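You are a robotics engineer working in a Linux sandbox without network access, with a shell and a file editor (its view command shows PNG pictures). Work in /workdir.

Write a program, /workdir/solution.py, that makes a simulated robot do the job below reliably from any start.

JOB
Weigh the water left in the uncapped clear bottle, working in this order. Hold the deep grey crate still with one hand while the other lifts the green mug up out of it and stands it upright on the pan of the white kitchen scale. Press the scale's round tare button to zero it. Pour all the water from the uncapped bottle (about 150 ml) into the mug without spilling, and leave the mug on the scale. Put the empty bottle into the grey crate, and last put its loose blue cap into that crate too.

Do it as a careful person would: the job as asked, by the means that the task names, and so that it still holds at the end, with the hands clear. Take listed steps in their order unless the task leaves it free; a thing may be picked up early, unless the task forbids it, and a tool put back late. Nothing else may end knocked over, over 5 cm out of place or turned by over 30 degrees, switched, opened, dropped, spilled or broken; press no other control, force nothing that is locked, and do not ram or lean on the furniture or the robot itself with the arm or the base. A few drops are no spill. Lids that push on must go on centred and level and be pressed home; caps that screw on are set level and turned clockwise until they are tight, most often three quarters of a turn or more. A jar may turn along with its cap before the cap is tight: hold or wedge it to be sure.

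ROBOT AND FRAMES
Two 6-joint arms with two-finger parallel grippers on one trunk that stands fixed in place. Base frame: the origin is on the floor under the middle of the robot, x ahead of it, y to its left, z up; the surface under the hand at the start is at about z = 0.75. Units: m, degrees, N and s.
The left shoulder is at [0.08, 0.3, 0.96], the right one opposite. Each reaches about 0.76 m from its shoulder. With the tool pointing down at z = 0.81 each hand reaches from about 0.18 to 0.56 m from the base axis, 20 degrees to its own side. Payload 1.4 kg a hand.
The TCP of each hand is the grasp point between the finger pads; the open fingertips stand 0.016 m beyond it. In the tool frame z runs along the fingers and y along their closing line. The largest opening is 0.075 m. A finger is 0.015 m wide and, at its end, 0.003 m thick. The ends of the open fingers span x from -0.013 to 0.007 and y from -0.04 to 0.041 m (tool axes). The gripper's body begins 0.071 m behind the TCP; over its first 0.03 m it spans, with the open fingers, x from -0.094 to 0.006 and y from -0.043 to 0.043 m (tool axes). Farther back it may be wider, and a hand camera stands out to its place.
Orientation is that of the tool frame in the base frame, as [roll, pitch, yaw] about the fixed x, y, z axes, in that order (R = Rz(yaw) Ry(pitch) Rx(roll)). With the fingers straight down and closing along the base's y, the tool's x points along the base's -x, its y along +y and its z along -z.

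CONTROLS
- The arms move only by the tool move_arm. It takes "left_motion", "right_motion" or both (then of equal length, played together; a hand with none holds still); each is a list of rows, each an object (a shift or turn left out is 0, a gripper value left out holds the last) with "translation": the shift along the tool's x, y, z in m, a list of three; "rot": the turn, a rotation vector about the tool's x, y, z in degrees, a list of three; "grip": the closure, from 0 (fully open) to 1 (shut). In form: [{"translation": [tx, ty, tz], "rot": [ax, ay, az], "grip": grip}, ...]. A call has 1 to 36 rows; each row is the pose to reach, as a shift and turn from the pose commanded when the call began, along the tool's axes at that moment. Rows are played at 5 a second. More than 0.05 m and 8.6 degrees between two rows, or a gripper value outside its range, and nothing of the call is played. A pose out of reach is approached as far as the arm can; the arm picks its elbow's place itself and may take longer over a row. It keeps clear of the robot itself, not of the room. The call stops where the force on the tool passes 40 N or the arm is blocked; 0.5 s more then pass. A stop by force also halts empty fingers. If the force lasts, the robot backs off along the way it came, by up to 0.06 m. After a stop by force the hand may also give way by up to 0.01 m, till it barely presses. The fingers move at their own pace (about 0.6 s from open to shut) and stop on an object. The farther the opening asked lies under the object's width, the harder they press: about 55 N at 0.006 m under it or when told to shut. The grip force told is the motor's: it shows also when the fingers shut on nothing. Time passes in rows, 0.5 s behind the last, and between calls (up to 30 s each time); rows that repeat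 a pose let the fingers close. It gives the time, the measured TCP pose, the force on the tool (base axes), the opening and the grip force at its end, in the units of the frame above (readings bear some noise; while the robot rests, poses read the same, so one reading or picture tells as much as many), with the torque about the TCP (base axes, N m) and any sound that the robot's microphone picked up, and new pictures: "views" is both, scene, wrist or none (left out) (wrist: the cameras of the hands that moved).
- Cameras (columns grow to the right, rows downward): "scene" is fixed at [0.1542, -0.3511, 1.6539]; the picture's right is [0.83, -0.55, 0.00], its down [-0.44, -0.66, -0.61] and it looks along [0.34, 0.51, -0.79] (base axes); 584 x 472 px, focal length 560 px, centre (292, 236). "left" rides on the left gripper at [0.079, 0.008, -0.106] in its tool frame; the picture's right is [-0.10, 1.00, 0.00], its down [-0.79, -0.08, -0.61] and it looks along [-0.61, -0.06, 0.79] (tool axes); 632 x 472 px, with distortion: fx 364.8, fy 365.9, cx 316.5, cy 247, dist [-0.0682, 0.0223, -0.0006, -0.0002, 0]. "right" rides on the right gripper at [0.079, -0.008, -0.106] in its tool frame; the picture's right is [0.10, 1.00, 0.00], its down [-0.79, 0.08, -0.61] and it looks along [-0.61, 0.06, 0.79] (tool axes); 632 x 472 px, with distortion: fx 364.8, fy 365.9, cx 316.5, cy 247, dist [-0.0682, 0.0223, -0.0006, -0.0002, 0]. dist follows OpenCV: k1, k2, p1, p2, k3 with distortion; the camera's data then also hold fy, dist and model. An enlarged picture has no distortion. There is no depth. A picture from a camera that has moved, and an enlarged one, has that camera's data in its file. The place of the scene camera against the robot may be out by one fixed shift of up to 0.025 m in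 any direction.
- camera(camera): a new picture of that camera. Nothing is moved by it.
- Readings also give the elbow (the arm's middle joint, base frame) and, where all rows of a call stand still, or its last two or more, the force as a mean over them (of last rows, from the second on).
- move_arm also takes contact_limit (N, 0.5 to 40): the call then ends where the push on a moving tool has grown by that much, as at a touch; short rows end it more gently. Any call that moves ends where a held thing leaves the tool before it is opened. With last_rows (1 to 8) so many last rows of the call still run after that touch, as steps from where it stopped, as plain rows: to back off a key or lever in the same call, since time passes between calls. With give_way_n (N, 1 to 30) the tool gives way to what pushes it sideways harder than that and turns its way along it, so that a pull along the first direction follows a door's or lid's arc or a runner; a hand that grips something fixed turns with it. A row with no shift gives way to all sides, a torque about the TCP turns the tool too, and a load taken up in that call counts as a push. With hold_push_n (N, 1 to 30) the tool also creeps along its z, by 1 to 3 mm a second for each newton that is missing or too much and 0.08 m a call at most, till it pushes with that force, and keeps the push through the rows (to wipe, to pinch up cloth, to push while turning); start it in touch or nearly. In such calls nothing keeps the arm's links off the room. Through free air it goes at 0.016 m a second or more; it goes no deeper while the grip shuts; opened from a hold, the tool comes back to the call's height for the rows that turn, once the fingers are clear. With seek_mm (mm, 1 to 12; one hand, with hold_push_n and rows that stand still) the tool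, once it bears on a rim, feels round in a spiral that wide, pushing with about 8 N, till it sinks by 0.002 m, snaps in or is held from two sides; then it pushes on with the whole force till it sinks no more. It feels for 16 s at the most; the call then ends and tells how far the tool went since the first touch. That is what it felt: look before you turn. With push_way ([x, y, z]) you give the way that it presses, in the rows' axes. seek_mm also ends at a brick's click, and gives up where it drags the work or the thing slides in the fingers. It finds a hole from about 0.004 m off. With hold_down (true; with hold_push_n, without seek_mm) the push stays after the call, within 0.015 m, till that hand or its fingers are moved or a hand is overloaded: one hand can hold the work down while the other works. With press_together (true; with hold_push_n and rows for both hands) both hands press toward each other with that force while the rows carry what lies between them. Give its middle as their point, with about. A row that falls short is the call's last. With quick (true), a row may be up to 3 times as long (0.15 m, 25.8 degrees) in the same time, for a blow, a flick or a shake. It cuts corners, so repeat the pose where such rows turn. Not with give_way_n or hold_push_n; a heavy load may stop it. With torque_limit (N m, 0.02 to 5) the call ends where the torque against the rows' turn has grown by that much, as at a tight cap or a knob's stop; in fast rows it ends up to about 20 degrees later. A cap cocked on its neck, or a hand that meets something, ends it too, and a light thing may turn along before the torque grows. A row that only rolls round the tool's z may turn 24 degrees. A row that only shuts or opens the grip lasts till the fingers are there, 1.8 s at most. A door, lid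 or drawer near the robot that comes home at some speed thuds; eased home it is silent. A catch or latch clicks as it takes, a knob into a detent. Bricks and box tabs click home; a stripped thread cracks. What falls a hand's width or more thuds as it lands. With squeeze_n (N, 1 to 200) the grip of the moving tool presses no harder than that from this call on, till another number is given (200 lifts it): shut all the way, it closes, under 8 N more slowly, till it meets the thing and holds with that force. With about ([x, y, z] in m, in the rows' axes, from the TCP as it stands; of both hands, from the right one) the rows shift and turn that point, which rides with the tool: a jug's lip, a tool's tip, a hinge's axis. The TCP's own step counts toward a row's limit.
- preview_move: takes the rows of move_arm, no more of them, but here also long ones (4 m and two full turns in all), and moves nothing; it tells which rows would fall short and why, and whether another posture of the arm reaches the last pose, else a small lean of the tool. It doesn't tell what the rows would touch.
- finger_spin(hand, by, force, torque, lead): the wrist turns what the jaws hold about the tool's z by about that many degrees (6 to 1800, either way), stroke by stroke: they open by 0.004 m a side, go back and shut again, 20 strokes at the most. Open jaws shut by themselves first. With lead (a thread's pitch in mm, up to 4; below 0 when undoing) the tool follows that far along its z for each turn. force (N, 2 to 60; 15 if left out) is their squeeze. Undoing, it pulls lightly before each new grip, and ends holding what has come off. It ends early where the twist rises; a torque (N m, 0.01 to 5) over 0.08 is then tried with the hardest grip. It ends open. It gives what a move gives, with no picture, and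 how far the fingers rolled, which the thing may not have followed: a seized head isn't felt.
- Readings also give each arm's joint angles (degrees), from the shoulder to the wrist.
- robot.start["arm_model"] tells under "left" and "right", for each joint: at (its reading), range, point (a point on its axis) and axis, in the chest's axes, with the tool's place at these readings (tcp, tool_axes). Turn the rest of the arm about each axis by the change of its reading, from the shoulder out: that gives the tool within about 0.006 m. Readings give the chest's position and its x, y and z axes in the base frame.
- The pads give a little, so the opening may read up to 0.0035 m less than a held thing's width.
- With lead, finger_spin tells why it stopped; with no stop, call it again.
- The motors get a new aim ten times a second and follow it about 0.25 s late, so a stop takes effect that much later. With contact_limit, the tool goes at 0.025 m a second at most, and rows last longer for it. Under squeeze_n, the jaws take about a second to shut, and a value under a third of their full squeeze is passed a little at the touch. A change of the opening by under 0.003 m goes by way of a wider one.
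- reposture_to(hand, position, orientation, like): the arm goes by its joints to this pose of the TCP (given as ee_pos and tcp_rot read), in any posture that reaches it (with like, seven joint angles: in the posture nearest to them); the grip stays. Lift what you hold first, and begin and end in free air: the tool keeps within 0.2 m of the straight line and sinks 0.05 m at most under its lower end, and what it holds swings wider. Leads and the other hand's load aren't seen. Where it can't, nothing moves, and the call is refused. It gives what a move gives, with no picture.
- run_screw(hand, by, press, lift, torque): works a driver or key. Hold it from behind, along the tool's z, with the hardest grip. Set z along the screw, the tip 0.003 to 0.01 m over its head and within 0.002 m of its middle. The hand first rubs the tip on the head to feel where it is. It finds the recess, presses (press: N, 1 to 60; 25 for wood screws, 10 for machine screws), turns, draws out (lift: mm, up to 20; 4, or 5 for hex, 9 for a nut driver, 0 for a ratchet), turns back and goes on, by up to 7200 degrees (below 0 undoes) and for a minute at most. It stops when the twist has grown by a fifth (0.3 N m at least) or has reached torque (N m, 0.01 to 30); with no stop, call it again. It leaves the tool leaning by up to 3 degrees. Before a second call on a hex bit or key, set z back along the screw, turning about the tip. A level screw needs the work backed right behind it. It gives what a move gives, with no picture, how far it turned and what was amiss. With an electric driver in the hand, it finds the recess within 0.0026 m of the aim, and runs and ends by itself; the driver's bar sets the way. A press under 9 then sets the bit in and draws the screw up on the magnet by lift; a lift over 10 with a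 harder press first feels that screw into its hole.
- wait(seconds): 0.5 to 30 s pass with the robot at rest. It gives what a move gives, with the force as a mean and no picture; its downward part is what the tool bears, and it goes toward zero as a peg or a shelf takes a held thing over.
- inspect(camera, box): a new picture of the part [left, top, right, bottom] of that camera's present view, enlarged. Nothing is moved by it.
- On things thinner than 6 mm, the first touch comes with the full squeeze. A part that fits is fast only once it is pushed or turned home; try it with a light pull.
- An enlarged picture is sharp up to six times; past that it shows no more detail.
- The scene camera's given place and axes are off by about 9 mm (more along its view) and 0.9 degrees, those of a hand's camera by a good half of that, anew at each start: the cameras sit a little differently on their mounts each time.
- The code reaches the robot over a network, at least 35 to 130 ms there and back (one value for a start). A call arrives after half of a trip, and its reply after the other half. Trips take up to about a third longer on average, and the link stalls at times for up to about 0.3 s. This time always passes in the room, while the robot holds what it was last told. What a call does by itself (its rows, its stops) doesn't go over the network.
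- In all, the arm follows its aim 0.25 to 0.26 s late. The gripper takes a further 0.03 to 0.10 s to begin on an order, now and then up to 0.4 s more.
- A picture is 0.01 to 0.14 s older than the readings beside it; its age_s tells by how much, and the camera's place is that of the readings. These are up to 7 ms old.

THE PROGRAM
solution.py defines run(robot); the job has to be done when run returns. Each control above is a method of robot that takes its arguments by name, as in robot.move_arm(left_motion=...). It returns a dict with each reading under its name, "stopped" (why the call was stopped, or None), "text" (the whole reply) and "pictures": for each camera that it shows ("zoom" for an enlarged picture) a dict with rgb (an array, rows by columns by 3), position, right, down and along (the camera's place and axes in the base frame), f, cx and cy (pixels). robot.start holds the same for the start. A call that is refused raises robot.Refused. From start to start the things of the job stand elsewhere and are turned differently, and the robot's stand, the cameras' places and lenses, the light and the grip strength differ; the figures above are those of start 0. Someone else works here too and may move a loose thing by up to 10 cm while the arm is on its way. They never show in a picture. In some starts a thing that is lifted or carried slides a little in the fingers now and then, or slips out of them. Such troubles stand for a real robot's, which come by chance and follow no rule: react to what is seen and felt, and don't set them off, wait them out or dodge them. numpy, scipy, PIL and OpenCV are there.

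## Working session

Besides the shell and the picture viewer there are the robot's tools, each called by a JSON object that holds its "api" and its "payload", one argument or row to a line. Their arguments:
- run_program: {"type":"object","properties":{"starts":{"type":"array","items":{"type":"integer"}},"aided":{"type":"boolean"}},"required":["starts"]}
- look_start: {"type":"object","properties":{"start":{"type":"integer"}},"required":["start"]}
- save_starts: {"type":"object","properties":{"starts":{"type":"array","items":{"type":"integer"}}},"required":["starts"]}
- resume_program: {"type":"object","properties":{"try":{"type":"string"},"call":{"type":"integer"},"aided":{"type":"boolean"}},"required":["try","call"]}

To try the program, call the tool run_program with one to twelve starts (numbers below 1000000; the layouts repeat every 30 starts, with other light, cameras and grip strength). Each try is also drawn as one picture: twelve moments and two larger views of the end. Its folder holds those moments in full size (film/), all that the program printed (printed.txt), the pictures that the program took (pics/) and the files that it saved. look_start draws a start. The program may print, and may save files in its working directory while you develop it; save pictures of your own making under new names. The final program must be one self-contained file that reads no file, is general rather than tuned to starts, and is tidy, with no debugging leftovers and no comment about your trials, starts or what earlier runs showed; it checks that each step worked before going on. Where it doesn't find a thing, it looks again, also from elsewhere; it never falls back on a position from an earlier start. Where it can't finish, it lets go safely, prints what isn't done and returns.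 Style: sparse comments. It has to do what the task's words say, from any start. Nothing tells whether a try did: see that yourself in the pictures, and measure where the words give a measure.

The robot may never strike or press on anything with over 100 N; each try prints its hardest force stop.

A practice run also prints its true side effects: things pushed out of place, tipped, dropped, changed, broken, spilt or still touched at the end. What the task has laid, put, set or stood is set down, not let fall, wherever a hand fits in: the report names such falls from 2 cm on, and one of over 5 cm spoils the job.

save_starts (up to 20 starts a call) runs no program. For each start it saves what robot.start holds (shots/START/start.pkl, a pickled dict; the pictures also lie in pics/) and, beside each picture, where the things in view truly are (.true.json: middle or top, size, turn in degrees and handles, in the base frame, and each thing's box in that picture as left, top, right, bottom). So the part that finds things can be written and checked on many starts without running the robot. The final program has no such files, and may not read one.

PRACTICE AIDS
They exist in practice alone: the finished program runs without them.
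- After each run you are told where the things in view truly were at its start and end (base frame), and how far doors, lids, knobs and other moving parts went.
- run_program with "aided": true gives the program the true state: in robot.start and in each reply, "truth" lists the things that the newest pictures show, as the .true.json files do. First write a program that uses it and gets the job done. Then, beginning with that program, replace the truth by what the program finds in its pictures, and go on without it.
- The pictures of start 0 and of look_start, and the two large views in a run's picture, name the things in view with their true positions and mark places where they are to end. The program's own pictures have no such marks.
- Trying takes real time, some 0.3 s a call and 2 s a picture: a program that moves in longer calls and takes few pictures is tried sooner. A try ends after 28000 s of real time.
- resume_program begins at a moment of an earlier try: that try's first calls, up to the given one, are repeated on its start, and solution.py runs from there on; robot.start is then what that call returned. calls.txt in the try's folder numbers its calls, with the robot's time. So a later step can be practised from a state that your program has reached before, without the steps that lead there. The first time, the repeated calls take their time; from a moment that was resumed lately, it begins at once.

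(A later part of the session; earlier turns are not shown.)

{"api": "run_program", "payload": {
  "starts": [1,2,3,5,6,8,10,17],
  "aided": true
}}

```text
start 1: the program ran to its end; ended at 429 s after 210 calls; force stops 0; side effects: none; picture: runs/011_start1/film.png
truly, at the start (base frame, m): spare crate middle [0.51, 0.28, 0.835], turned 0.0 degrees; mug middle [0.462, 0.25, 0.809], turned 180.0 degrees; kitchen scale pan top [0.498, -0.01, 0.768], turned -90.0 degrees; kitchen scale tare button middle [0.394, -0.065, 0.769], slid to -0.0 (shut 0.0, open 0.002); water bottle middle [0.467, -0.151, 0.856], turned 103.0 degrees; spare crate top [0.51, 0.28, 0.762], turned 0.0 degrees; lid middle [0.61, -0.13, 0.756], turned -90.0 degrees; kitchen scale middle [0.48, -0.01, 0.759], turned -90.0 degrees
truly, at the end (base frame, m): spare crate middle [0.51, 0.28, 0.835], turned 0.0 degrees; mug middle [0.475, -0.018, 0.815], turned -154.0 degrees; kitchen scale tare button middle [0.394, -0.065, 0.769], slid to -0.0 (shut 0.0, open 0.002); water bottle middle [0.378, 0.2, 0.868], turned 123.0 degrees; spare crate top [0.51, 0.28, 0.762], turned 0.0 degrees; lid middle [0.508, 0.258, 0.768], turned -48.0 degrees
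truly, parts that move: kitchen scale tare button slides from 0 (shut) to 2 (open) mm: -0 at the start, -0 to 2 on the way, -0 at the end
Done. The water weighs 155 g.

start 2: the program ran to its end; ended at 390 s after 191 calls; force stops 0; side effects: none; picture: runs/011_start2/film.png
truly, at the start (base frame, m): spare crate middle [0.51, 0.28, 0.835], turned 0.0 degrees; mug middle [0.462, 0.25, 0.809], turned 180.0 degrees; kitchen scale pan top [0.498, -0.01, 0.768], turned -90.0 degrees; water bottle middle [0.486, -0.174, 0.856], turned -91.0 degrees; spare crate top [0.51, 0.28, 0.762], turned 0.0 degrees; lid middle [0.61, -0.13, 0.756], turned -90.0 degrees; kitchen scale middle [0.48, -0.01, 0.759], turned -90.0 degrees
truly, at the end (base frame, m): spare crate middle [0.51, 0.28, 0.835], turned 0.0 degrees; mug middle [0.482, -0.028, 0.815], turned -137.0 degrees; kitchen scale tare button middle [0.394, -0.065, 0.769], slid to -0.0 (shut 0.0, open 0.002); water bottle middle [0.385, 0.199, 0.868], turned -16.0 degrees; spare crate top [0.51, 0.28, 0.762], turned 0.0 degrees; lid middle [0.51, 0.259, 0.768], turned -50.0 degrees
truly, parts that move: kitchen scale tare button slides from 0 (shut) to 2 (open) mm: -0 at the start, -0 to 2 on the way, -0 at the end
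Done. The water weighs 155 g.

start 3: the program ran to its end; ended at 415 s after 197 calls; force stops 1, the hardest at 40 N; side effects: none; picture: runs/011_start3/film.png
truly, at the start (base frame, m): spare crate middle [0.51, 0.23, 0.835], turned 0.0 degrees; mug middle [0.462, 0.2, 0.809], turned 180.0 degrees; kitchen scale pan top [0.498, -0.06, 0.768], turned -90.0 degrees; kitchen scale tare button middle [0.394, -0.115, 0.769], slid to -0.0 (shut 0.0, open 0.002); water bottle middle [0.468, -0.207, 0.856], turned 140.0 degrees; spare crate top [0.51, 0.23, 0.762], turned 0.0 degrees; lid middle [0.61, -0.18, 0.756], turned -90.0 degrees; kitchen scale middle [0.48, -0.06, 0.759], turned -90.0 degrees
truly, at the end (base frame, m): spare crate middle [0.51, 0.229, 0.835], turned 0.0 degrees; mug middle [0.464, -0.046, 0.815], turned -164.0 degrees; kitchen scale pan top [0.498, -0.06, 0.768], turned -90.0 degrees; kitchen scale tare button middle [0.394, -0.115, 0.769], slid to -0.0 (shut 0.0, open 0.002); water bottle middle [0.382, 0.146, 0.868], turned -137.0 degrees; spare crate top [0.51, 0.229, 0.762], turned 0.0 degrees; lid middle [0.557, 0.209, 0.768], turned -59.0 degrees
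truly, parts that move: kitchen scale tare button slides from 0 (shut) to 2 (open) mm: -0 at the start, -0 to 2 on the way, -0 at the end
Done. The water weighs 154 g.

start 5: the program ran to its end; ended at 410 s after 201 calls; force stops 0; side effects: none; picture: runs/011_start5/film.png
truly, at the start (base frame, m): spare crate middle [0.467, 0.279, 0.835], turned 0.0 degrees; mug middle [0.414, 0.25, 0.809], turned 180.0 degrees; kitchen scale pan top [0.448, -0.01, 0.768], turned -90.0 degrees; kitchen scale tare button middle [0.344, -0.065, 0.769], slid to -0.0 (shut 0.0, open 0.002); water bottle middle [0.488, -0.169, 0.856], turned 32.0 degrees; spare crate top [0.467, 0.279, 0.762], turned 0.0 degrees; lid middle [0.56, -0.13, 0.756], turned -90.0 degrees; kitchen scale middle [0.43, -0.01, 0.759], turned -90.0 degrees
truly, at the end (base frame, m): spare crate middle [0.466, 0.279, 0.835], turned 0.0 degrees; mug middle [0.452, -0.028, 0.815], turned -104.0 degrees; kitchen scale pan top [0.448, -0.01, 0.768], turned -90.0 degrees; kitchen scale tare button middle [0.344, -0.065, 0.769], slid to -0.0 (shut 0.0, open 0.002); water bottle middle [0.337, 0.199, 0.868], turned 113.0 degrees; spare crate top [0.466, 0.279, 0.762], turned 0.0 degrees; lid middle [0.471, 0.255, 0.768], turned -50.0 degrees
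truly, parts that move: kitchen scale tare button slides from 0 (shut) to 2 (open) mm: -0 at the start, -0 to 2 on the way, -0 at the end
Done. The water weighs 155 g.

start 6: the program ran to its end; ended at 346 s after 155 calls; force stops 0; side effects: drinking water is still touched; picture: runs/011_start6/film.png
truly, at the start (base frame, m): spare crate middle [0.51, 0.18, 0.835], turned 0.0 degrees; mug middle [0.462, 0.15, 0.809], turned 180.0 degrees; kitchen scale pan top [0.498, -0.11, 0.768], turned -90.0 degrees; kitchen scale tare button middle [0.394, -0.165, 0.769], slid to -0.0 (shut 0.0, open 0.002); water bottle middle [0.472, -0.259, 0.856], turned 123.0 degrees; spare crate top [0.51, 0.18, 0.762], turned 0.0 degrees; lid middle [0.61, -0.23, 0.756], turned -90.0 degrees; kitchen scale middle [0.48, -0.11, 0.759], turned -90.0 degrees
truly, at the end (base frame, m): spare crate middle [0.51, 0.18, 0.835], turned 0.0 degrees; mug middle [0.47, -0.102, 0.815], turned -143.0 degrees; kitchen scale pan top [0.498, -0.11, 0.768], turned -90.0 degrees; kitchen scale tare button middle [0.394, -0.165, 0.769], slid to -0.0 (shut 0.0, open 0.002); water bottle middle [0.507, -0.18, 0.96], turned -163.0 degrees; spare crate top [0.51, 0.18, 0.762], turned 0.0 degrees; lid middle [0.61, -0.23, 0.756], turned -90.0 degrees; kitchen scale middle [0.48, -0.11, 0.759], turned -90.0 degrees
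truly, parts that move: kitchen scale tare button slides from 0 (shut) to 2 (open) mm: -0 at the start, -0 to 2 on the way, -0 at the end
Trouble: the scale does not show zero.
Trouble: a move was stopped: right hand out of reach, approached as far as the arm can.
Trouble: the mug is not to be seen.
Trouble: the mug is not to be seen.
Trouble: the mug is not to be seen.
Not done: pour the water; put the bottle into the crate; put the cap into the crate.

start 8: the program ran to its end; ended at 457 s after 213 calls; force stops 0; side effects: spilled 27 ml or g; something was spilt; picture: runs/011_start8/film.png
truly, at the start (base frame, m): spare crate middle [0.466, 0.229, 0.835], turned -1.0 degrees; mug middle [0.414, 0.2, 0.809], turned 180.0 degrees; kitchen scale pan top [0.448, -0.06, 0.768], turned -90.0 degrees; kitchen scale tare button middle [0.344, -0.115, 0.769], slid to -0.0 (shut 0.0, open 0.002); water bottle middle [0.317, -0.203, 0.856], turned -51.0 degrees; spare crate top [0.466, 0.229, 0.762], turned -1.0 degrees; lid middle [0.56, -0.18, 0.756], turned -90.0 degrees; kitchen scale middle [0.43, -0.06, 0.759], turned -90.0 degrees
truly, at the end (base frame, m): spare crate middle [0.466, 0.229, 0.835], turned -1.0 degrees; mug middle [0.442, -0.058, 0.815], turned -125.0 degrees; kitchen scale tare button middle [0.344, -0.115, 0.769], slid to -0.0 (shut 0.0, open 0.002); water bottle middle [0.339, 0.148, 0.868], turned 34.0 degrees; spare crate top [0.466, 0.229, 0.762], turned -1.0 degrees; lid middle [0.51, 0.211, 0.768], turned -93.0 degrees; kitchen scale middle [0.43, -0.06, 0.759], turned -90.0 degrees
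truly, parts that move: kitchen scale tare button slides from 0 (shut) to 2 (open) mm: -0 at the start, -0 to 2 on the way, -0 at the end
Trouble: a move was stopped: left hand out of reach, approached as far as the arm can.
Done. The water weighs 128 g.

start 10: the program ran to its end; ended at 435 s after 219 calls; force stops 0; side effects: none; picture: runs/011_start10/film.png
truly, at the start (base frame, m): spare crate middle [0.56, 0.28, 0.835], turned 0.0 degrees; mug middle [0.512, 0.25, 0.809], turned 180.0 degrees; kitchen scale pan top [0.548, -0.01, 0.768], turned -90.0 degrees; kitchen scale tare button middle [0.444, -0.065, 0.769], slid to -0.0 (shut 0.0, open 0.002); water bottle middle [0.49, -0.17, 0.856], turned 156.0 degrees; spare crate top [0.56, 0.28, 0.762], turned 0.0 degrees; lid middle [0.66, -0.13, 0.756], turned -90.0 degrees; kitchen scale middle [0.53, -0.01, 0.759], turned -90.0 degrees
truly, at the end (base frame, m): spare crate middle [0.56, 0.28, 0.835], turned 0.0 degrees; mug middle [0.528, -0.01, 0.815], turned -142.0 degrees; kitchen scale tare button middle [0.444, -0.065, 0.769], slid to -0.0 (shut 0.0, open 0.002); water bottle middle [0.43, 0.202, 0.868], turned 115.0 degrees; spare crate top [0.56, 0.28, 0.762], turned 0.0 degrees; lid middle [0.602, 0.259, 0.768], turned -57.0 degrees
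truly, parts that move: kitchen scale tare button slides from 0 (shut) to 2 (open) mm: -0 at the start, -0 to 2 on the way, -0 at the end
Trouble: a move was stopped: right hand out of reach, approached as far as the arm can.
Done. The water weighs 155 g.

start 17: the program ran to its end; ended at 95 s after 45 calls; force stops 0; side effects: none; picture: runs/011_start17/film.png
truly, at the start (base frame, m): spare crate middle [0.56, 0.18, 0.835], turned 0.0 degrees; mug middle [0.512, 0.15, 0.809], turned 180.0 degrees; kitchen scale pan top [0.548, -0.11, 0.768], turned -90.0 degrees; water bottle middle [0.427, -0.251, 0.856], turned -87.0 degrees; lid middle [0.66, -0.23, 0.756], turned -90.0 degrees; kitchen scale middle [0.53, -0.11, 0.759], turned -90.0 degrees
truly, at the end (base frame, m): spare crate middle [0.56, 0.18, 0.835], turned 0.0 degrees; mug middle [0.512, 0.15, 0.809], turned -180.0 degrees; kitchen scale pan top [0.548, -0.11, 0.768], turned -90.0 degrees; kitchen scale tare button middle [0.444, -0.165, 0.769], slid to -0.0 (shut 0.0, open 0.002); water bottle middle [0.427, -0.251, 0.856], turned -87.0 degrees; spare crate top [0.56, 0.18, 0.762], turned 0.0 degrees; lid middle [0.66, -0.23, 0.756], turned -90.0 degrees; kitchen scale middle [0.53, -0.11, 0.759], turned -90.0 degrees
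truly, parts that move: kitchen scale tare button slides from 0 (shut) to 2 (open) mm: -0 at the start, -0 to -0 on the way, -0 at the end
Trouble: the left hand has no way to the mug.
Trouble: the crate is not to be seen.
Trouble: the crate is not to be seen.
Trouble: the crate is not to be seen.
Not done: stand the mug on the scale; zero the scale; pour the water; put the bottle into the crate; put the cap into the crate.
```

```bash
cd /workdir; for r in runs/011_*; do echo "== $r $(stat -c %y $r/solution.py | cut -c12-19) $(stat -c %y $r/trace.txt | cut -c12-19)"; grep -E "FAIL|STOP|False|None|recover" $r/trace.txt | cut -c1-170 | head -20; done
```

```text
== runs/011_start1 20:15:42 20:37:34
59 confirm mug False s0.00 err[-13, -3, 0]
64 spot mug False [479, -12, 768] s0.00 n2 err[-13, -3, 0]
67 spot mug False [479, -12, 768] s0.00 n3 err[-13, -3, 0]
134 confirm bottle False s0.00 err[6, 6, 0]
== runs/011_start10 20:15:43 20:37:52
62 confirm mug False s0.00 err[-11, 4, 0]
138 confirm bottle False s0.00 err[4, -6, 0]
139 play STOP right hand out of reach, approached as far as the arm can
139 FAILURE in find a move was stopped: right hand out of reach, approached as far as the arm can
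146 recover done
== runs/011_start17 20:16:35 20:20:08
37 FAILURE in choose the left hand has no way to the mug
43 FAILURE in find the crate is not to be seen
44 FAILURE in find the crate is not to be seen
45 FAILURE in find the crate is not to be seen
== runs/011_start2 20:16:35 20:35:52
59 confirm mug False s0.00 err[-15, 3, 0]
== runs/011_start3 20:16:38 20:36:29
41 confirm mug False s0.66 err[-47, -70, 0]
46 spot mug False [481, 198, 762] s0.66 n2 err[-47, -70, 0]
125 confirm bottle False s0.00 err[-8, -10, 0]
== runs/011_start5 20:16:44 20:37:14
59 confirm mug False s0.00 err[-8, 0, 0]
85 read_display right None
125 confirm bottle False s0.00 err[0, 6, 0]
== runs/011_start6 20:15:42 20:33:57
83 FAILURE in tare the scale does not show zero
89 recover done
122 read_display left None
125 read_display left None
128 play STOP right hand out of reach, approached as far as the arm can
128 FAILURE in pour a move was stopped: right hand out of reach, approached as far as the arm can
134 spot mug False [483, -92, 770] s0.39 n2 err[-3, -2, 2]
137 spot mug False [483, -92, 770] s0.39 n3 err[-3, -2, 2]
137 FAILURE in find the mug is not to be seen
143 spot mug False [483, -92, 770] s0.39 n2 err[-3, -2, 2]
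146 spot mug False [483, -92, 770] s0.39 n3 err[-3, -2, 2]
146 FAILURE in find the mug is not to be seen
152 spot mug False [483, -92, 770] s0.39 n2 err[-3, -2, 2]
155 spot mug False [483, -92, 770] s0.39 n3 err[-3, -2, 2]
155 FAILURE in find the mug is not to be seen
== runs/011_start8 20:15:43 20:39:03
58 confirm mug False s0.00 err[-5, 1, 0]
62 play STOP left hand out of reach, approached as far as the arm can
62 FAILURE in travel a move was stopped: left hand out of reach, approached as far as the arm can
78 recover done
94 read_display right None
99 confirm bottle False s0.58 err[1, 1, 0]
121 read_display left None
123 read_display left None
126 read_display left None
128 read_display left None
142 confirm bottle False s0.00 err[-5, -9, 0]
```

```bash
cd /workdir && mkdir -p bak && cp -r src bak/src_011; for n in 3 6 8; do echo "== $n"; tail -n +6 runs/011_start$n/trace.txt | cut -c1-130 | grep -v "cap" | head -48; done
```

```text
== 3
32 choose right crate_rim h0 t65 [-113, -144, 161]
38 take w10.5 f25.5
39 choose left mug_rim h-30 t30 [18, 30, 83]
41 confirm mug False s0.66 err[-47, -70, 0]
46 spot mug False [481, 198, 762] s0.66 n2 err[-47, -70, 0]
48 spot mug True [527, 266, 762] s0.54 n3 err[-1, -2, 0]
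48 choose left mug_rim h0 t30 [0, 35, 83]
50 confirm mug True s0.62 err[0, -1, 0]
52 take w6.4 f51.8
54 check_load mug w6.4 s0.62 lean2 true3 err[-1, 2, 2]
56 check_load mug w6.4 s0.62 lean3 true4 err[-3, 1, 2]
62 press_down h10 t30 off[0, -1, 4] cmd[0, 0, -1] F[1.0, -0.7, -1.1]
65 confirm mug True s0.36 err[-2, -2, 0]
70 confirm bottle True s0.66 err[0, 2, 0]
71 choose left tare_button h-102 t10 [-88, -56, 38]
73 confirm scale True s0.43 err[-2, 1, 0]
85 press_down h-102 t10 off[1, -1, -5] cmd[0, 0, -13] F[0.6, -1.9, 4.7]
89 read_display right 0
90 choose right bottle_body h40 t75 [2, 1, 105]
92 confirm bottle True s0.84 err[-1, 2, 0]
94 take w59.3 f29.7
96 check_load bottle w58.5 s0.84 lean2 true2 err[4, 4, 33]
98 confirm mug True s0.47 err[-3, -2, 0]
101 check_load bottle w58.7 s0.84 lean74 true63 err[-7, 32, 9]
104 read_display left 0
105 check_load bottle w58.7 s0.84 lean92 true79 err[-7, 34, 0]
107 read_display left 0
108 check_load bottle w58.7 s0.84 lean101 true89 err[-8, 34, -5]
110 read_display left 157
113 read_display left 154
116 check_load bottle w58.3 s0.84 lean1 true13 err[-2, -1, 34]
122 press_down h50 t75 off[4, 5, 34] cmd[0, 0, 11] F[-1.3, 3.3, 13.7]
125 confirm bottle False s0.00 err[-8, -10, 0]
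130 spot bottle True [421, -203, 750] s0.46 n2 err[0, 0, 0]
131 choose right bottle_neck h10 t60 [-4, -1, 200]
133 confirm bottle True s0.91 err[0, 0, -1]
139 take w26.4 f21.5
141 check_load bottle w26.4 s0.91 lean0 true1 err[-1, 0, -1]
143 check_load bottle w26.4 s0.91 lean0 true1 err[2, 1, 0]
150 press_down h76 t60 off[2, 0, -1] cmd[0, 0, -5] F[0.2, 0.6, 2.8]
153 confirm bottle True s1.00 err[1, 3, 1]
159 take w30.5 f16.2
170 press_down h70 t40 off[2, 3, 0] cmd[0, 0, -5] F[-5.1, -0.1, 8.3]
181 take w30.7 f16.1
193 press_down h-30 t35 off[3, 0, -3] cmd[0, 0, -9] F[-0.7, -0.1, 5.0]
== 6
32 choose right crate_rim h-0 t70 [-114, -143, 161]
38 take w10.6 f26.8
39 choose left mug_rim h-30 t35 [18, 30, 83]
41 confirm mug True s0.63 err[0, -3, -1]
46 take w7.2 f47.3
48 check_load mug w7.2 s0.63 lean3 true2 err[0, 1, -1]
50 check_load mug w7.2 s0.63 lean3 true3 err[-3, 2, -1]
58 press_down h4 t35 off[0, -1, -2] cmd[0, 0, -9] F[4.4, -4.9, 3.5]
61 confirm mug True s0.35 err[-4, -2, 2]
66 confirm bottle True s0.54 err[-2, -1, -1]
67 choose left tare_button h-63 t30 [-92, -57, 37]
69 confirm scale True s0.50 err[-2, 0, -1]
79 press_down h-63 t30 off[1, -2, 2] cmd[0, 0, -5] F[-1.8, 2.0, 1.6]
83 read_display right 300
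83 FAILURE in tare the scale does not show zero
88 spot scale True [479, -109, 750] s0.64 n2 err[-1, 1, 0]
89 recover done
90 confirm bottle True s0.57 err[-1, -1, -1]
91 choose right tare_button h-32 t30 [-89, -57, 38]
93 confirm scale True s0.63 err[-1, 2, 1]
101 press_down h-32 t30 off[2, 0, -3] cmd[0, 0, -9] F[-2.4, -0.1, 6.4]
105 read_display right 0
106 choose right bottle_body h30 t80 [2, 1, 120]
108 confirm bottle True s0.86 err[-1, -2, -2]
110 take w60.6 f28.4
112 check_load bottle w60.6 s0.49 lean2 true3 err[2, 1, 0]
114 confirm mug True s0.39 err[-3, -2, 2]
117 check_load bottle w59.6 s0.35 lean54 true50 err[-1, 2, -4]
122 read_display left None
123 check_load bottle w60.0 s0.34 lean91 true88 err[1, -3, -4]
125 read_display left None
126 check_load bottle w59.4 s0.38 lean103 true100 err[1, -3, -3]
128 play STOP right hand out of reach, approached as far as the arm can
128 FAILURE in pour a move was stopped: right hand out of reach, approached as far as the arm can
134 spot mug False [483, -92, 770] s0.39 n2 err[-3, -2, 2]
137 spot mug False [483, -92, 770] s0.39 n3 err[-3, -2, 2]
137 FAILURE in find the mug is not to be seen
143 spot mug False [483, -92, 770] s0.39 n2 err[-3, -2, 2]
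146 spot mug False [483, -92, 770] s0.39 n3 err[-3, -2, 2]
146 FAILURE in find the mug is not to be seen
152 spot mug False [483, -92, 770] s0.39 n2 err[-3, -2, 2]
155 spot mug False [483, -92, 770] s0.39 n3 err[-3, -2, 2]
155 FAILURE in find the mug is not to be seen
== 8
32 choose right crate_rim h-1 t65 [-115, -142, 161]
35 take w10.2 f27.9
36 choose left mug_rim h-40 t30 [22, 27, 83]
38 confirm mug True s0.59 err[-1, 0, -1]
40 take w6.2 f55.6
42 check_load mug w6.2 s0.59 lean2 true2 err[-1, 6, -3]
44 check_load mug w6.2 s0.59 lean2 true1 err[-6, 2, -3]
55 press_down h10 t30 off[-1, 0, -1] cmd[0, 0, -9] F[-1.2, 1.5, 0.8]
58 confirm mug False s0.00 err[-5, 1, 0]
62 play STOP left hand out of reach, approached as far as the arm can
62 FAILURE in travel a move was stopped: left hand out of reach, approached as far as the arm can
72 spot crate True [464, 227, 750] s0.48 n2
77 spot mug True [453, -42, 768] s0.46 n2 err[1, 0, 0]
78 recover done
79 confirm bottle True s0.58 err[1, 1, 0]
80 choose right tare_button h33 t30 [-90, -50, 37]
82 confirm scale True s0.66 err[0, 3, 2]
90 press_down h33 t30 off[1, -1, -4] cmd[0, 0, -13] F[-2.1, -0.6, 8.1]
94 read_display right None
96 read_display right 0
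97 choose right bottle_body h60 t75 [1, 2, 105]
99 confirm bottle False s0.58 err[1, 1, 0]
104 spot bottle True [316, -202, 750] s0.51 n2 err[-1, 1, 0]
104 choose right bottle_body h60 t75 [1, 2, 120]
106 confirm bottle True s0.60 err[3, -2, 0]
112 take w59.7 f27.0
114 check_load bottle w59.7 s0.34 lean12 true1 err[3, 3, -1]
116 confirm mug True s0.40 err[-2, -1, 0]
119 check_load bottle w59.7 s0.34 lean75 true66 err[3, 0, -3]
121 read_display left None
122 check_load bottle w59.7 s0.34 lean92 true83 err[3, -1, -2]
123 read_display left None
124 check_load bottle w59.7 s0.34 lean101 true92 err[3, -2, -2]
126 read_display left None
128 read_display left None
130 read_display left 128
133 check_load bottle w58.4 s0.39 lean3 true11 err[6, 4, -1]
139 press_down h50 t83 off[2, 0, 0] cmd[0, 0, -5] F[-2.5, -0.8, 2.4]
142 confirm bottle False s0.00 err[-5, -9, 0]
147 spot bottle True [479, -208, 750] s0.59 n2 err[0, 0, 0]
148 choose right bottle_neck h-10 t55 [-4, 1, 200]
150 confirm bottle True s0.99 err[1, 0, 2]
152 take w25.4 f22.6
154 check_load bottle w25.4 s0.99 lean0 true1 err[1, 2, 4]
156 check_load bottle w24.9 s0.99 lean0 true1 err[0, 2, 3]
162 press_down h80 t55 off[3, 1, 4] cmd[0, 0, -1] F[0.6, -0.5, 2.9]
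165 confirm bottle True s0.99 err[0, 5, 2]
171 take w30.8 f17.8
```

```bash
cd /workdir; ls; ls src dev dev/parts bak runs; wc -l src/*.py; cat dev/build.sh; cat src/a_core.py src/b_view.py
```

```text
bak
dev
pics
runs
shots
solution.py
src
start0
bak:
src_011

dev:
a.png
anchor.py
anchor2.py
b.png
build.sh
calib_test.py
design.py
fitmodel.py
fitmodel2.py
fitmodel3.py
geom.py
kin0.py
lib.py
m0.png
m1.png
m2.png
m3.png
montage.py
off.py
parts
plan0.py
plan1.py
plan2.py
plan3.py
sfm.py
sim.py
t1.py
t10.py
t11.py
t12.py
t13.py
t2.py
t3.py
t4.py
t5.py
t6.py
t7.py
t8.py
t9.py
tips.py
views.py

dev/parts:
base0.py
exp1.py
exp2.py
exp3.py
exp4.py
exp5.py
logger.py
none.py
rig0.py

runs:
002_start0
002_start3
003_start0
003_start3
003_start4
004_start13
006_start0
006_start10
006_start12
006_start15
006_start17
006_start18
006_start3
006_start6
006_start7
006_start8
007_start0
007_start6
008_start0
009_start0
009_start6
010_start0
011_start1
011_start10
011_start17
011_start2
011_start3
011_start5
011_start6
011_start8

src:
a_core.py
b_view.py
c_find.py
d_space.py
e_grips.py
f_rig.py
g_hands.py
h_job.py
  247 src/a_core.py
  142 src/b_view.py
  207 src/c_find.py
  156 src/d_space.py
   76 src/e_grips.py
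   93 src/f_rig.py
  216 src/g_hands.py
  208 src/h_job.py
 1345 total
#!/bin/bash
# usage: build.sh [experiment file]  -> dev build with logger ; build.sh final
cd /workdir
if [ "$1" = final ]; then cat src/*.py > solution.py; else cat src/*.py $1 dev/parts/logger.py > solution.py; fi
python -c "import ast;ast.parse(open('solution.py').read())"; wc -l solution.py
"""Weighs the water of a bottle in a mug on a kitchen scale, then clears the bottle and its cap into a crate.

Lengths are in m and angles in degrees. A pose is a pair (position, rotation matrix) in the base frame.
"""
from copy import copy
from dataclasses import dataclass
from itertools import combinations, product

import cv2
import numpy as np
from scipy.optimize import least_squares
from scipy.spatial.transform import Rotation

TABLE = 0.75
UP = np.array([0.0, 0.0, 1.0])
OPENING, EMPTY = 0.075, 0.002

CRATE_HALF, CRATE_HEIGHT, CRATE_FLOOR, CRATE_WALL = np.array([0.2, 0.15]), 0.17, 0.012, 0.013
HOLE_COUNT, HOLE_PITCH, HOLE_SIZE = (8, 5), np.array([0.042, 0.0477]), 0.0255
SCALE_HALF, SCALE_HEIGHT = np.array([0.11, 0.085]), 0.018
PAN = np.array([0.018, 0.0, SCALE_HEIGHT])
BUTTON, BUTTON_RADIUS = np.array([-0.086, -0.055, 0.021]), 0.009
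DISPLAY, DISPLAY_HALF = np.array([-0.086, -0.001, SCALE_HEIGHT]), np.array([0.012, 0.0295])
MUG_RADIUS, MUG_HEIGHT = 0.039, 0.095
BOTTLE_RADIUS, BOTTLE_HEIGHT, NECK_RADIUS = 0.032, 0.213, 0.014
LABEL_FOOT, LABEL_TOP, SHOULDER, NECK_FOOT, NECK_RING = 0.063, 0.112, 0.145, 0.19, 0.2
CAP_RADIUS, CAP_HEIGHT = 0.016, 0.013
TIP_START, TIP_FLOW, TIP_END = 40, 76, 125


class Failure(Exception):
    """A step did not work."""


# ---------------------------------------------------------------- geometry

def vec(*parts):
    return np.stack(np.broadcast_arrays(*parts), -1).astype(float)


def norm(v):
    return np.linalg.norm(v, axis=-1)


def unit(v):
    return v / np.maximum(norm(v), 1e-12)[..., None]


def cos(degrees):
    return np.cos(np.radians(degrees))


def sin(degrees):
    return np.sin(np.radians(degrees))


def bearing(v):
    return np.degrees(np.arctan2(v[..., 1], v[..., 0]))


def wrap(degrees):
    return (degrees + 180) % 360 - 180


def about(axis, degrees):
    k = "xyz".index(axis)
    i, j = (k + 1) % 3, (k + 2) % 3
    m = np.zeros(np.shape(degrees) + (3, 3))
    m[..., k, k] = 1
    m[..., i, i] = m[..., j, j] = cos(degrees)
    m[..., j, i] = sin(degrees)
    m[..., i, j] = -m[..., j, i]
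    return m


def turn(degrees):
    return Rotation.from_rotvec(degrees, degrees=True).as_matrix()


def turn_of(matrix):
    return Rotation.from_matrix(matrix).as_rotvec(degrees=True)


def apply(rot, v):
    return np.einsum("...ij,...j->...i", rot, v)


def transposed(rot):
    return np.swapaxes(rot, -1, -2)


def aim(heading, tilt, roll=0.0):
    """Tool axes with the fingers raised by tilt from straight down, toward heading."""
    return about("z", heading) @ about("y", 180.0 - np.asarray(tilt)) @ about("z", roll)


def grid(*ranges):
    return [g.ravel() for g in np.meshgrid(*ranges, indexing="ij")]


@dataclass
class Thing:
    """Where a thing is: the middle of its underside and its axes, in the base frame or in a hand's."""
    pos: np.ndarray
    rot: np.ndarray
    score: float = 0.0

    @property
    def yaw(self):
        return bearing(self.rot[:, 0])

    @property
    def lean(self):
        return np.degrees(np.arccos(np.clip(self.rot[2, 2], -1, 1)))

    def at(self, local):
        return self.pos + np.asarray(local) @ self.rot.T

    def local(self, points):
        return (points - self.pos) @ self.rot

    def seen_from(self, pos, rot):
        return Thing(rot.T @ (self.pos - pos), rot.T @ self.rot, self.score)

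    def carried_to(self, pos, rot):
        return Thing(pos + rot @ self.pos, rot @ self.rot, self.score)


# ---------------------------------------------------------------- arms

class Chain:
    """An arm's nominal kinematics; at zero angles the upper arm stands upright and the rest points ahead."""
    ZERO = np.array([0, 0, 0, 90, 0, 90, 0])
    JOINTS = [0, 1, 3, 4, 5, 6]

    def __init__(self, model, chest):
        rot, shift, points, axes = np.eye(3), np.zeros(3), [], []
        for point, axis, at, zero in zip(model["point"], model["axis"], model["at"], self.ZERO):
            points.append(rot @ point + shift)
            axes.append(rot @ axis)
            step = turn(np.array(axis) * (zero - at))
            shift, rot = shift + rot @ (point - step @ point), rot @ step
        tcp = rot @ model["tcp"] + shift
        self.base = vec(points[0][0], points[0][1], points[1][2]) + chest
        self.offset = points[1][0] - points[0][0]
        self.upper = points[3][2] - points[1][2]
        self.fore = (points[4] - points[3]) * [1, 0, 1]
        self.link = points[5][0] - points[4][0]
        self.wrist = vec(tcp[2] - points[4][2], 0, points[5][0] - tcp[0])
        self.sign = np.sign([axes[0][2], 1, 1, 1, axes[5][2], axes[6][0]])
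        self.low, self.high = np.sort([self.angles(ends) for ends in np.array(model["range"]).T], axis=0)

    def angles(self, readings):
        return (readings - self.ZERO)[self.JOINTS] * self.sign

    def forward(self, q):
        """The tool's pose, and the origin and axes of each link."""
        swing = about("z", q[..., 0])
        upper, fore, link = (swing @ about("y", q[..., 1:n].sum(-1)) for n in (2, 3, 4))
        shoulder = self.base + swing[..., 0] * self.offset
        elbow = shoulder + upper[..., 2] * self.upper
        hinge = elbow + fore @ self.fore
        rot = link @ about("z", q[..., 4]) @ about("x", q[..., 5]) @ about("y", 90.0)
        pos = hinge + link[..., 0] * self.link - rot @ self.wrist
        return pos, rot, ((shoulder, upper), (elbow, fore), (hinge, link))

    def inverse(self, pos, rot):
        wrist = pos + rot @ self.wrist - self.base
        swing = bearing(wrist)
        local = about("z", -swing) @ rot
        pitch = bearing(vec(local[..., 0, 2], -local[..., 2, 2]))
        hinge = vec(norm(wrist[..., :2]) - self.offset - self.link * cos(pitch), wrist[..., 2] + self.link * sin(pitch))
        upper, fore, span = self.upper, norm(self.fore), norm(hinge)
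        at_shoulder, at_elbow = np.degrees(np.arccos(np.clip(
            [(upper ** 2 + span ** 2 - fore ** 2) / (2 * upper * span),
             (upper ** 2 + fore ** 2 - span ** 2) / (2 * upper * fore)], -1, 1)))
        lift = 90 - bearing(hinge) - at_shoulder
        bend = 90 - at_elbow + bearing(self.fore[::2])
        side = np.degrees(np.arcsin(np.clip(local[..., 1, 2], -1, 1)))
        return vec(swing, lift, bend, pitch - lift - bend, side, bearing(vec(local[..., 1, 1], local[..., 1, 0])))

    def slack(self, q):
        """Degrees left to the nearest joint stop or to a nearly straight elbow."""
        straight = q[..., 2] + 80 - bearing(self.fore[::2])
        return np.minimum(np.minimum(q - self.low, self.high - q).min(-1), straight)


class Arm:
    """An arm's state and the errors between its motor angles and the true places of its hand and camera."""
    # Spread of the errors: joint zeros, camera turn, camera shift, base shift, base tilt.
    SPREAD = np.r_[1.0, 0.5, 0.5, 4.0, 2.5, 2.5, [0.3] * 3, [0.004] * 3, [0.02] * 3, 0.3, 0.6]
    BACKLASH = np.array([0.15, 0.02, 0.02, 0.02, 0.06, 0.02])
    SAG = np.array([[0, 0.28, 0, 0, 0, 0], [0, 0.18, 0.2, 0, 0, 0], [0, 0.05, 0.06, 0.29, 0, 0]])

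    def __init__(self, name, start):
        self.name = name
        self.side = 1 if name == "left" else -1
        self.chain = Chain(start["arm_model"][name], np.array(start["chest position"]))
        self.set_errors(np.zeros(len(self.SPREAD)))
        self.q, self.lag, self.lead, self.trim = None, np.zeros(6), np.zeros(6), np.zeros(6)
        self.read(start)
        self.home, self.command = self.q, self.q
        picture = start["pictures"][name]
        axes = Rotation.from_matrix(np.c_[picture["right"], picture["down"], picture["along"]]).as_matrix()
        self.mount = Thing(np.array(picture["position"]), axes).seen_from(*self.chain.forward(self.q)[:2])
        self.grip, self.load = None, None

    def set_errors(self, errors):
        self.zeros, self.camera_turn, self.camera_shift = errors[:6], turn(errors[6:9]), errors[9:12]
        self.base_shift, self.base_turn = errors[12:15], turn([errors[15], errors[16], 0])

    def read(self, reply):
        q = self.chain.angles(np.array(reply[self.name + "_joint angles"]))
        if self.q is not None:
            self.lag = np.clip(self.lag + q - self.q, -self.BACKLASH, self.BACKLASH)
        self.q = q
        self.width = reply[self.name + "_gripper_width"]
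        self.squeeze = reply[self.name + "_grasp_force"]

    def deviation(self, q):
        return self.zeros + vec(sin(q[..., 1]), cos(q[..., 1:3].sum(-1)), cos(q[..., 1:4].sum(-1))) @ self.SAG

    def frames(self, q):
        """The true frames of the tool and the three long links at motor angles q."""
        pos, rot, links = self.chain.forward(q + self.deviation(q))
        base = self.chain.base
        return [((p - base) @ self.base_turn.T + base + self.base_shift, self.base_turn @ r)
                for p, r in ((pos, rot), *links)]

    def pose(self, q=None):
        return self.frames(self.q - self.lag if q is None else q)[0]

    def solve(self, pos, rot):
        base = self.chain.base
        q = self.chain.inverse((pos - base - self.base_shift) @ self.base_turn + base, self.base_turn.T @ rot)
        return q - self.deviation(q - self.zeros)

    def but(self, **state):
        """A copy in another state, to plan with."""
        twin = copy(self)
        vars(twin).update(state)
        return twin

    @property
    def camera(self):
        return Thing(self.mount.pos + self.camera_shift, self.mount.rot @ self.camera_turn)


# ---------------------------------------------------------------- pictures

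def hand_parts(width):
    """Corners of the two fingers and the palm in the tool frame."""
    fingers = [[(x, side * (width / 2 + y), z) for x, y, z in (
        (0.006, 0, 0.016), (0.006, 0.003, 0.016), (-0.012, 0, 0.016), (-0.012, 0.003, 0.016),
        (0.007, 0, -0.062), (0.007, 0.032, -0.062), (-0.094, 0, -0.056), (-0.094, 0.032, -0.056))] for side in (-1, 1)]
    palm = list(product((0.006, -0.094), (-0.075, 0.075), (-0.058, -0.08)))
    return [np.array(part) for part in (*fingers, palm)]


class View:
    """A hand camera's picture with the arm's state at that moment."""

    def __init__(self, picture, arm):
        self.rgb, self.arm, self.q, self.width = picture["rgb"], arm, arm.q - arm.lag, arm.width
        self.focal = np.array([picture["f"], picture.get("fy", picture["f"])])
        self.centre = np.array([picture["cx"], picture["cy"]])
        self.dist = np.array(picture.get("dist", np.zeros(5)), float)
        self.place()

    def place(self):
        self.hand = self.arm.pose(self.q)
        self.camera = self.arm.camera.carried_to(*self.hand)
        self.layers = {}

    def pixels(self, local):
        """Pixels of points given in the camera's frame; far outside the picture if they are not in front of it."""
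        depth = np.maximum(local[..., 2], 1e-4)
        x, y = local[..., 0] / depth, local[..., 1] / depth
        k1, k2, p1, p2, fx, fy, cx, cy = np.r_[self.dist[:4], self.focal, self.centre].tolist()
        r2 = np.minimum(x * x + y * y, 2.0)
        gain = 1 + r2 * (k1 + k2 * r2) + 2 * np.clip(p1 * y + p2 * x, -0.01, 0.01)
        return np.stack([(x * gain + p2 * r2) * fx + cx, (y * gain + p1 * r2) * fy + cy], -1)

    def project(self, points):
        return self.pixels(self.camera.local(points))

    def rays(self, pixels):
        """Unit directions in the camera's frame."""
        flat = cv2.undistortPoints(((pixels - self.centre) / self.focal)[:, None], np.eye(3), self.dist)[:, 0]
        return unit(vec(flat[:, 0], flat[:, 1], 1))

    def free(self, margin=4):
        """Mask of the pixels that the camera's own hand does not hide."""
        hidden = np.zeros(self.rgb.shape[:2], np.uint8)
        for part in hand_parts(self.width):
            corners = np.clip(self.pixels(self.arm.camera.local(part)), -8000, 8000)
            cv2.fillConvexPoly(hidden, cv2.convexHull(corners.astype(np.int32)), 1)
        return cv2.dilate(hidden, np.ones((2 * margin + 1,) * 2)) == 0

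    def layer(self, name):
        """A logarithmic measure of brightness or colour per pixel, NaN where the hand is."""
        if not self.layers:
            colour = np.log(cv2.GaussianBlur(self.rgb.astype(np.float32), (0, 0), 0.6) + 14)
            colour[~self.free()] = np.nan
            r, g, b = np.moveaxis(colour, 2, 0)
            self.layers = {"light": (r + g + b) / 3, "green": g - np.maximum(r, b), "blue": b - np.maximum(r, g - 0.15),
                           "warm": r - b, "lime": g - b}
        return self.layers[name]

    def sample(self, name, local):
        """A layer's values at a two-dimensional array of points in the camera's frame."""
        pixels = np.float32(np.clip(self.pixels(local), -99, 9999))
        return cv2.remap(self.layer(name), pixels, None, cv2.INTER_LINEAR, borderValue=np.nan)


# ---------------------------------------------------------------- calibration

FINGERTIPS = np.array([[0.005, -0.0396, 0.016], [0.005, 0.0396, 0.016]])


def find_fingertips(views):
    """Pixels of the two open fingertips, which stay dark in all of one camera's pictures."""
    light = np.sort([view.rgb.max(2) for view in views], axis=0)[-2].astype(np.float32)
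    tips = []
    for guess in views[0].pixels(views[0].arm.camera.local(FINGERTIPS)).round():
        patch = cv2.resize(cv2.getRectSubPix(light, (121, 121), tuple(guess)), None, fx=4, fy=4)
        dark = patch < (np.percentile(patch[-40:], 8) + np.percentile(patch[:60], 30)) / 2
        _, labels, stats, _ = cv2.connectedComponentsWithStats(dark.astype(np.uint8))
        rows, columns = np.nonzero(labels == 1 + stats[1:, cv2.CC_STAT_AREA].argmax())
        top = rows < rows.min() + 12
        tips.append(guess + (vec(columns[top].mean(), rows[top].mean()) + 0.5) / 4 - 60.5)
    return np.array(tips)


def match_features(views):
    """For each feature seen in two pictures: their two indices and the two rays."""
    sift = cv2.SIFT_create(1200, contrastThreshold=0.02, enable_precise_upscale=True)
    features = []
    for view in views:
        keys, marks = sift.detectAndCompute(cv2.cvtColor(view.rgb, cv2.COLOR_RGB2GRAY), view.free(28).astype(np.uint8))
        if len(keys) < 10:
            raise Failure("a picture shows too little to calibrate the arms")
        features.append((view.rays(np.array([key.pt for key in keys])), np.sqrt(marks / marks.sum(1, keepdims=True))))
    matches = []
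    for a, b in combinations(range(len(views)), 2):
        unlike = 1 - features[a][1] @ features[b][1].T
        best = unlike.argmin(1)
        nearest, second = np.partition(unlike, 1, axis=1)[:, :2].T
        sure = np.nonzero((unlike.argmin(0)[best] == np.arange(len(best))) & (nearest < 0.55 * second))[0]
        matches += [(a, b, features[a][0][i], features[b][0][best[i]]) for i in sure]
    return [np.array(column) for column in zip(*matches)]


def calibrate(arms, views):
    """Fits both arms' errors so that matched rays meet and the fingertips are where they show."""
    first, second, first_rays, second_rays = match_features(views)
    own = [[i for i, view in enumerate(views) if view.arm is arm] for arm in arms]
    tips = [find_fingertips([views[i] for i in indices]) for indices in own]
    angles = np.array([view.q for view in views])

    def misfits(x, chosen):
        eyes, axes, priors = np.zeros((len(views), 3)), np.zeros((len(views), 3, 3)), [x]
        for arm, errors, indices, seen in zip(arms, x.reshape(2, -1), own, tips):
            arm.set_errors(errors * arm.SPREAD)
            pos, rot = arm.pose(angles[indices])
            eyes[indices], axes[indices] = pos + rot @ arm.camera.pos, rot @ arm.camera.rot
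            priors.append(np.arcsinh((views[indices[0]].pixels(arm.camera.local(FINGERTIPS)) - seen).ravel()) * 4)
            priors.append((arm.pose(arm.home)[0] - arm.chain.forward(arm.home)[0]) / 0.004)
        base = eyes[second[chosen]] - eyes[first[chosen]]
        a, b = apply(axes[first[chosen]], first_rays[chosen]), apply(axes[second[chosen]], second_rays[chosen])
        across_a, across_b, normal = np.cross(base, a), np.cross(base, b), np.cross(a, b)
        gap = views[0].focal[0] * (across_a * b).sum(1) / np.hypot(norm(across_a), norm(across_b))
        return gap, (across_b * normal).sum(1) / (norm(normal) ** 2 + 1e-12), np.concatenate(priors)

    def residuals(x, chosen, scale):
        gap, _, priors = misfits(x, chosen)
        return np.r_[0.5 * np.sign(gap) * np.sqrt(np.log1p((gap / scale) ** 2)), priors]

    x = np.zeros(2 * len(Arm.SPREAD))
    for gate, scale in ((50, 8), (15, 3), (4, 1), (1.5, 0.5)):
        gap, distance, _ = misfits(x, slice(None))
        chosen = (abs(gap) < gate) & (distance > 0.12) & (distance < 2)
        if chosen.sum() < 300:
            raise Failure("the pictures have too little in common to calibrate the arms")
        x = least_squares(residuals, x, args=(chosen, scale), max_nfev=20).x
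    misfits(x, chosen)
    for view in views:
        view.place()
    return x
```

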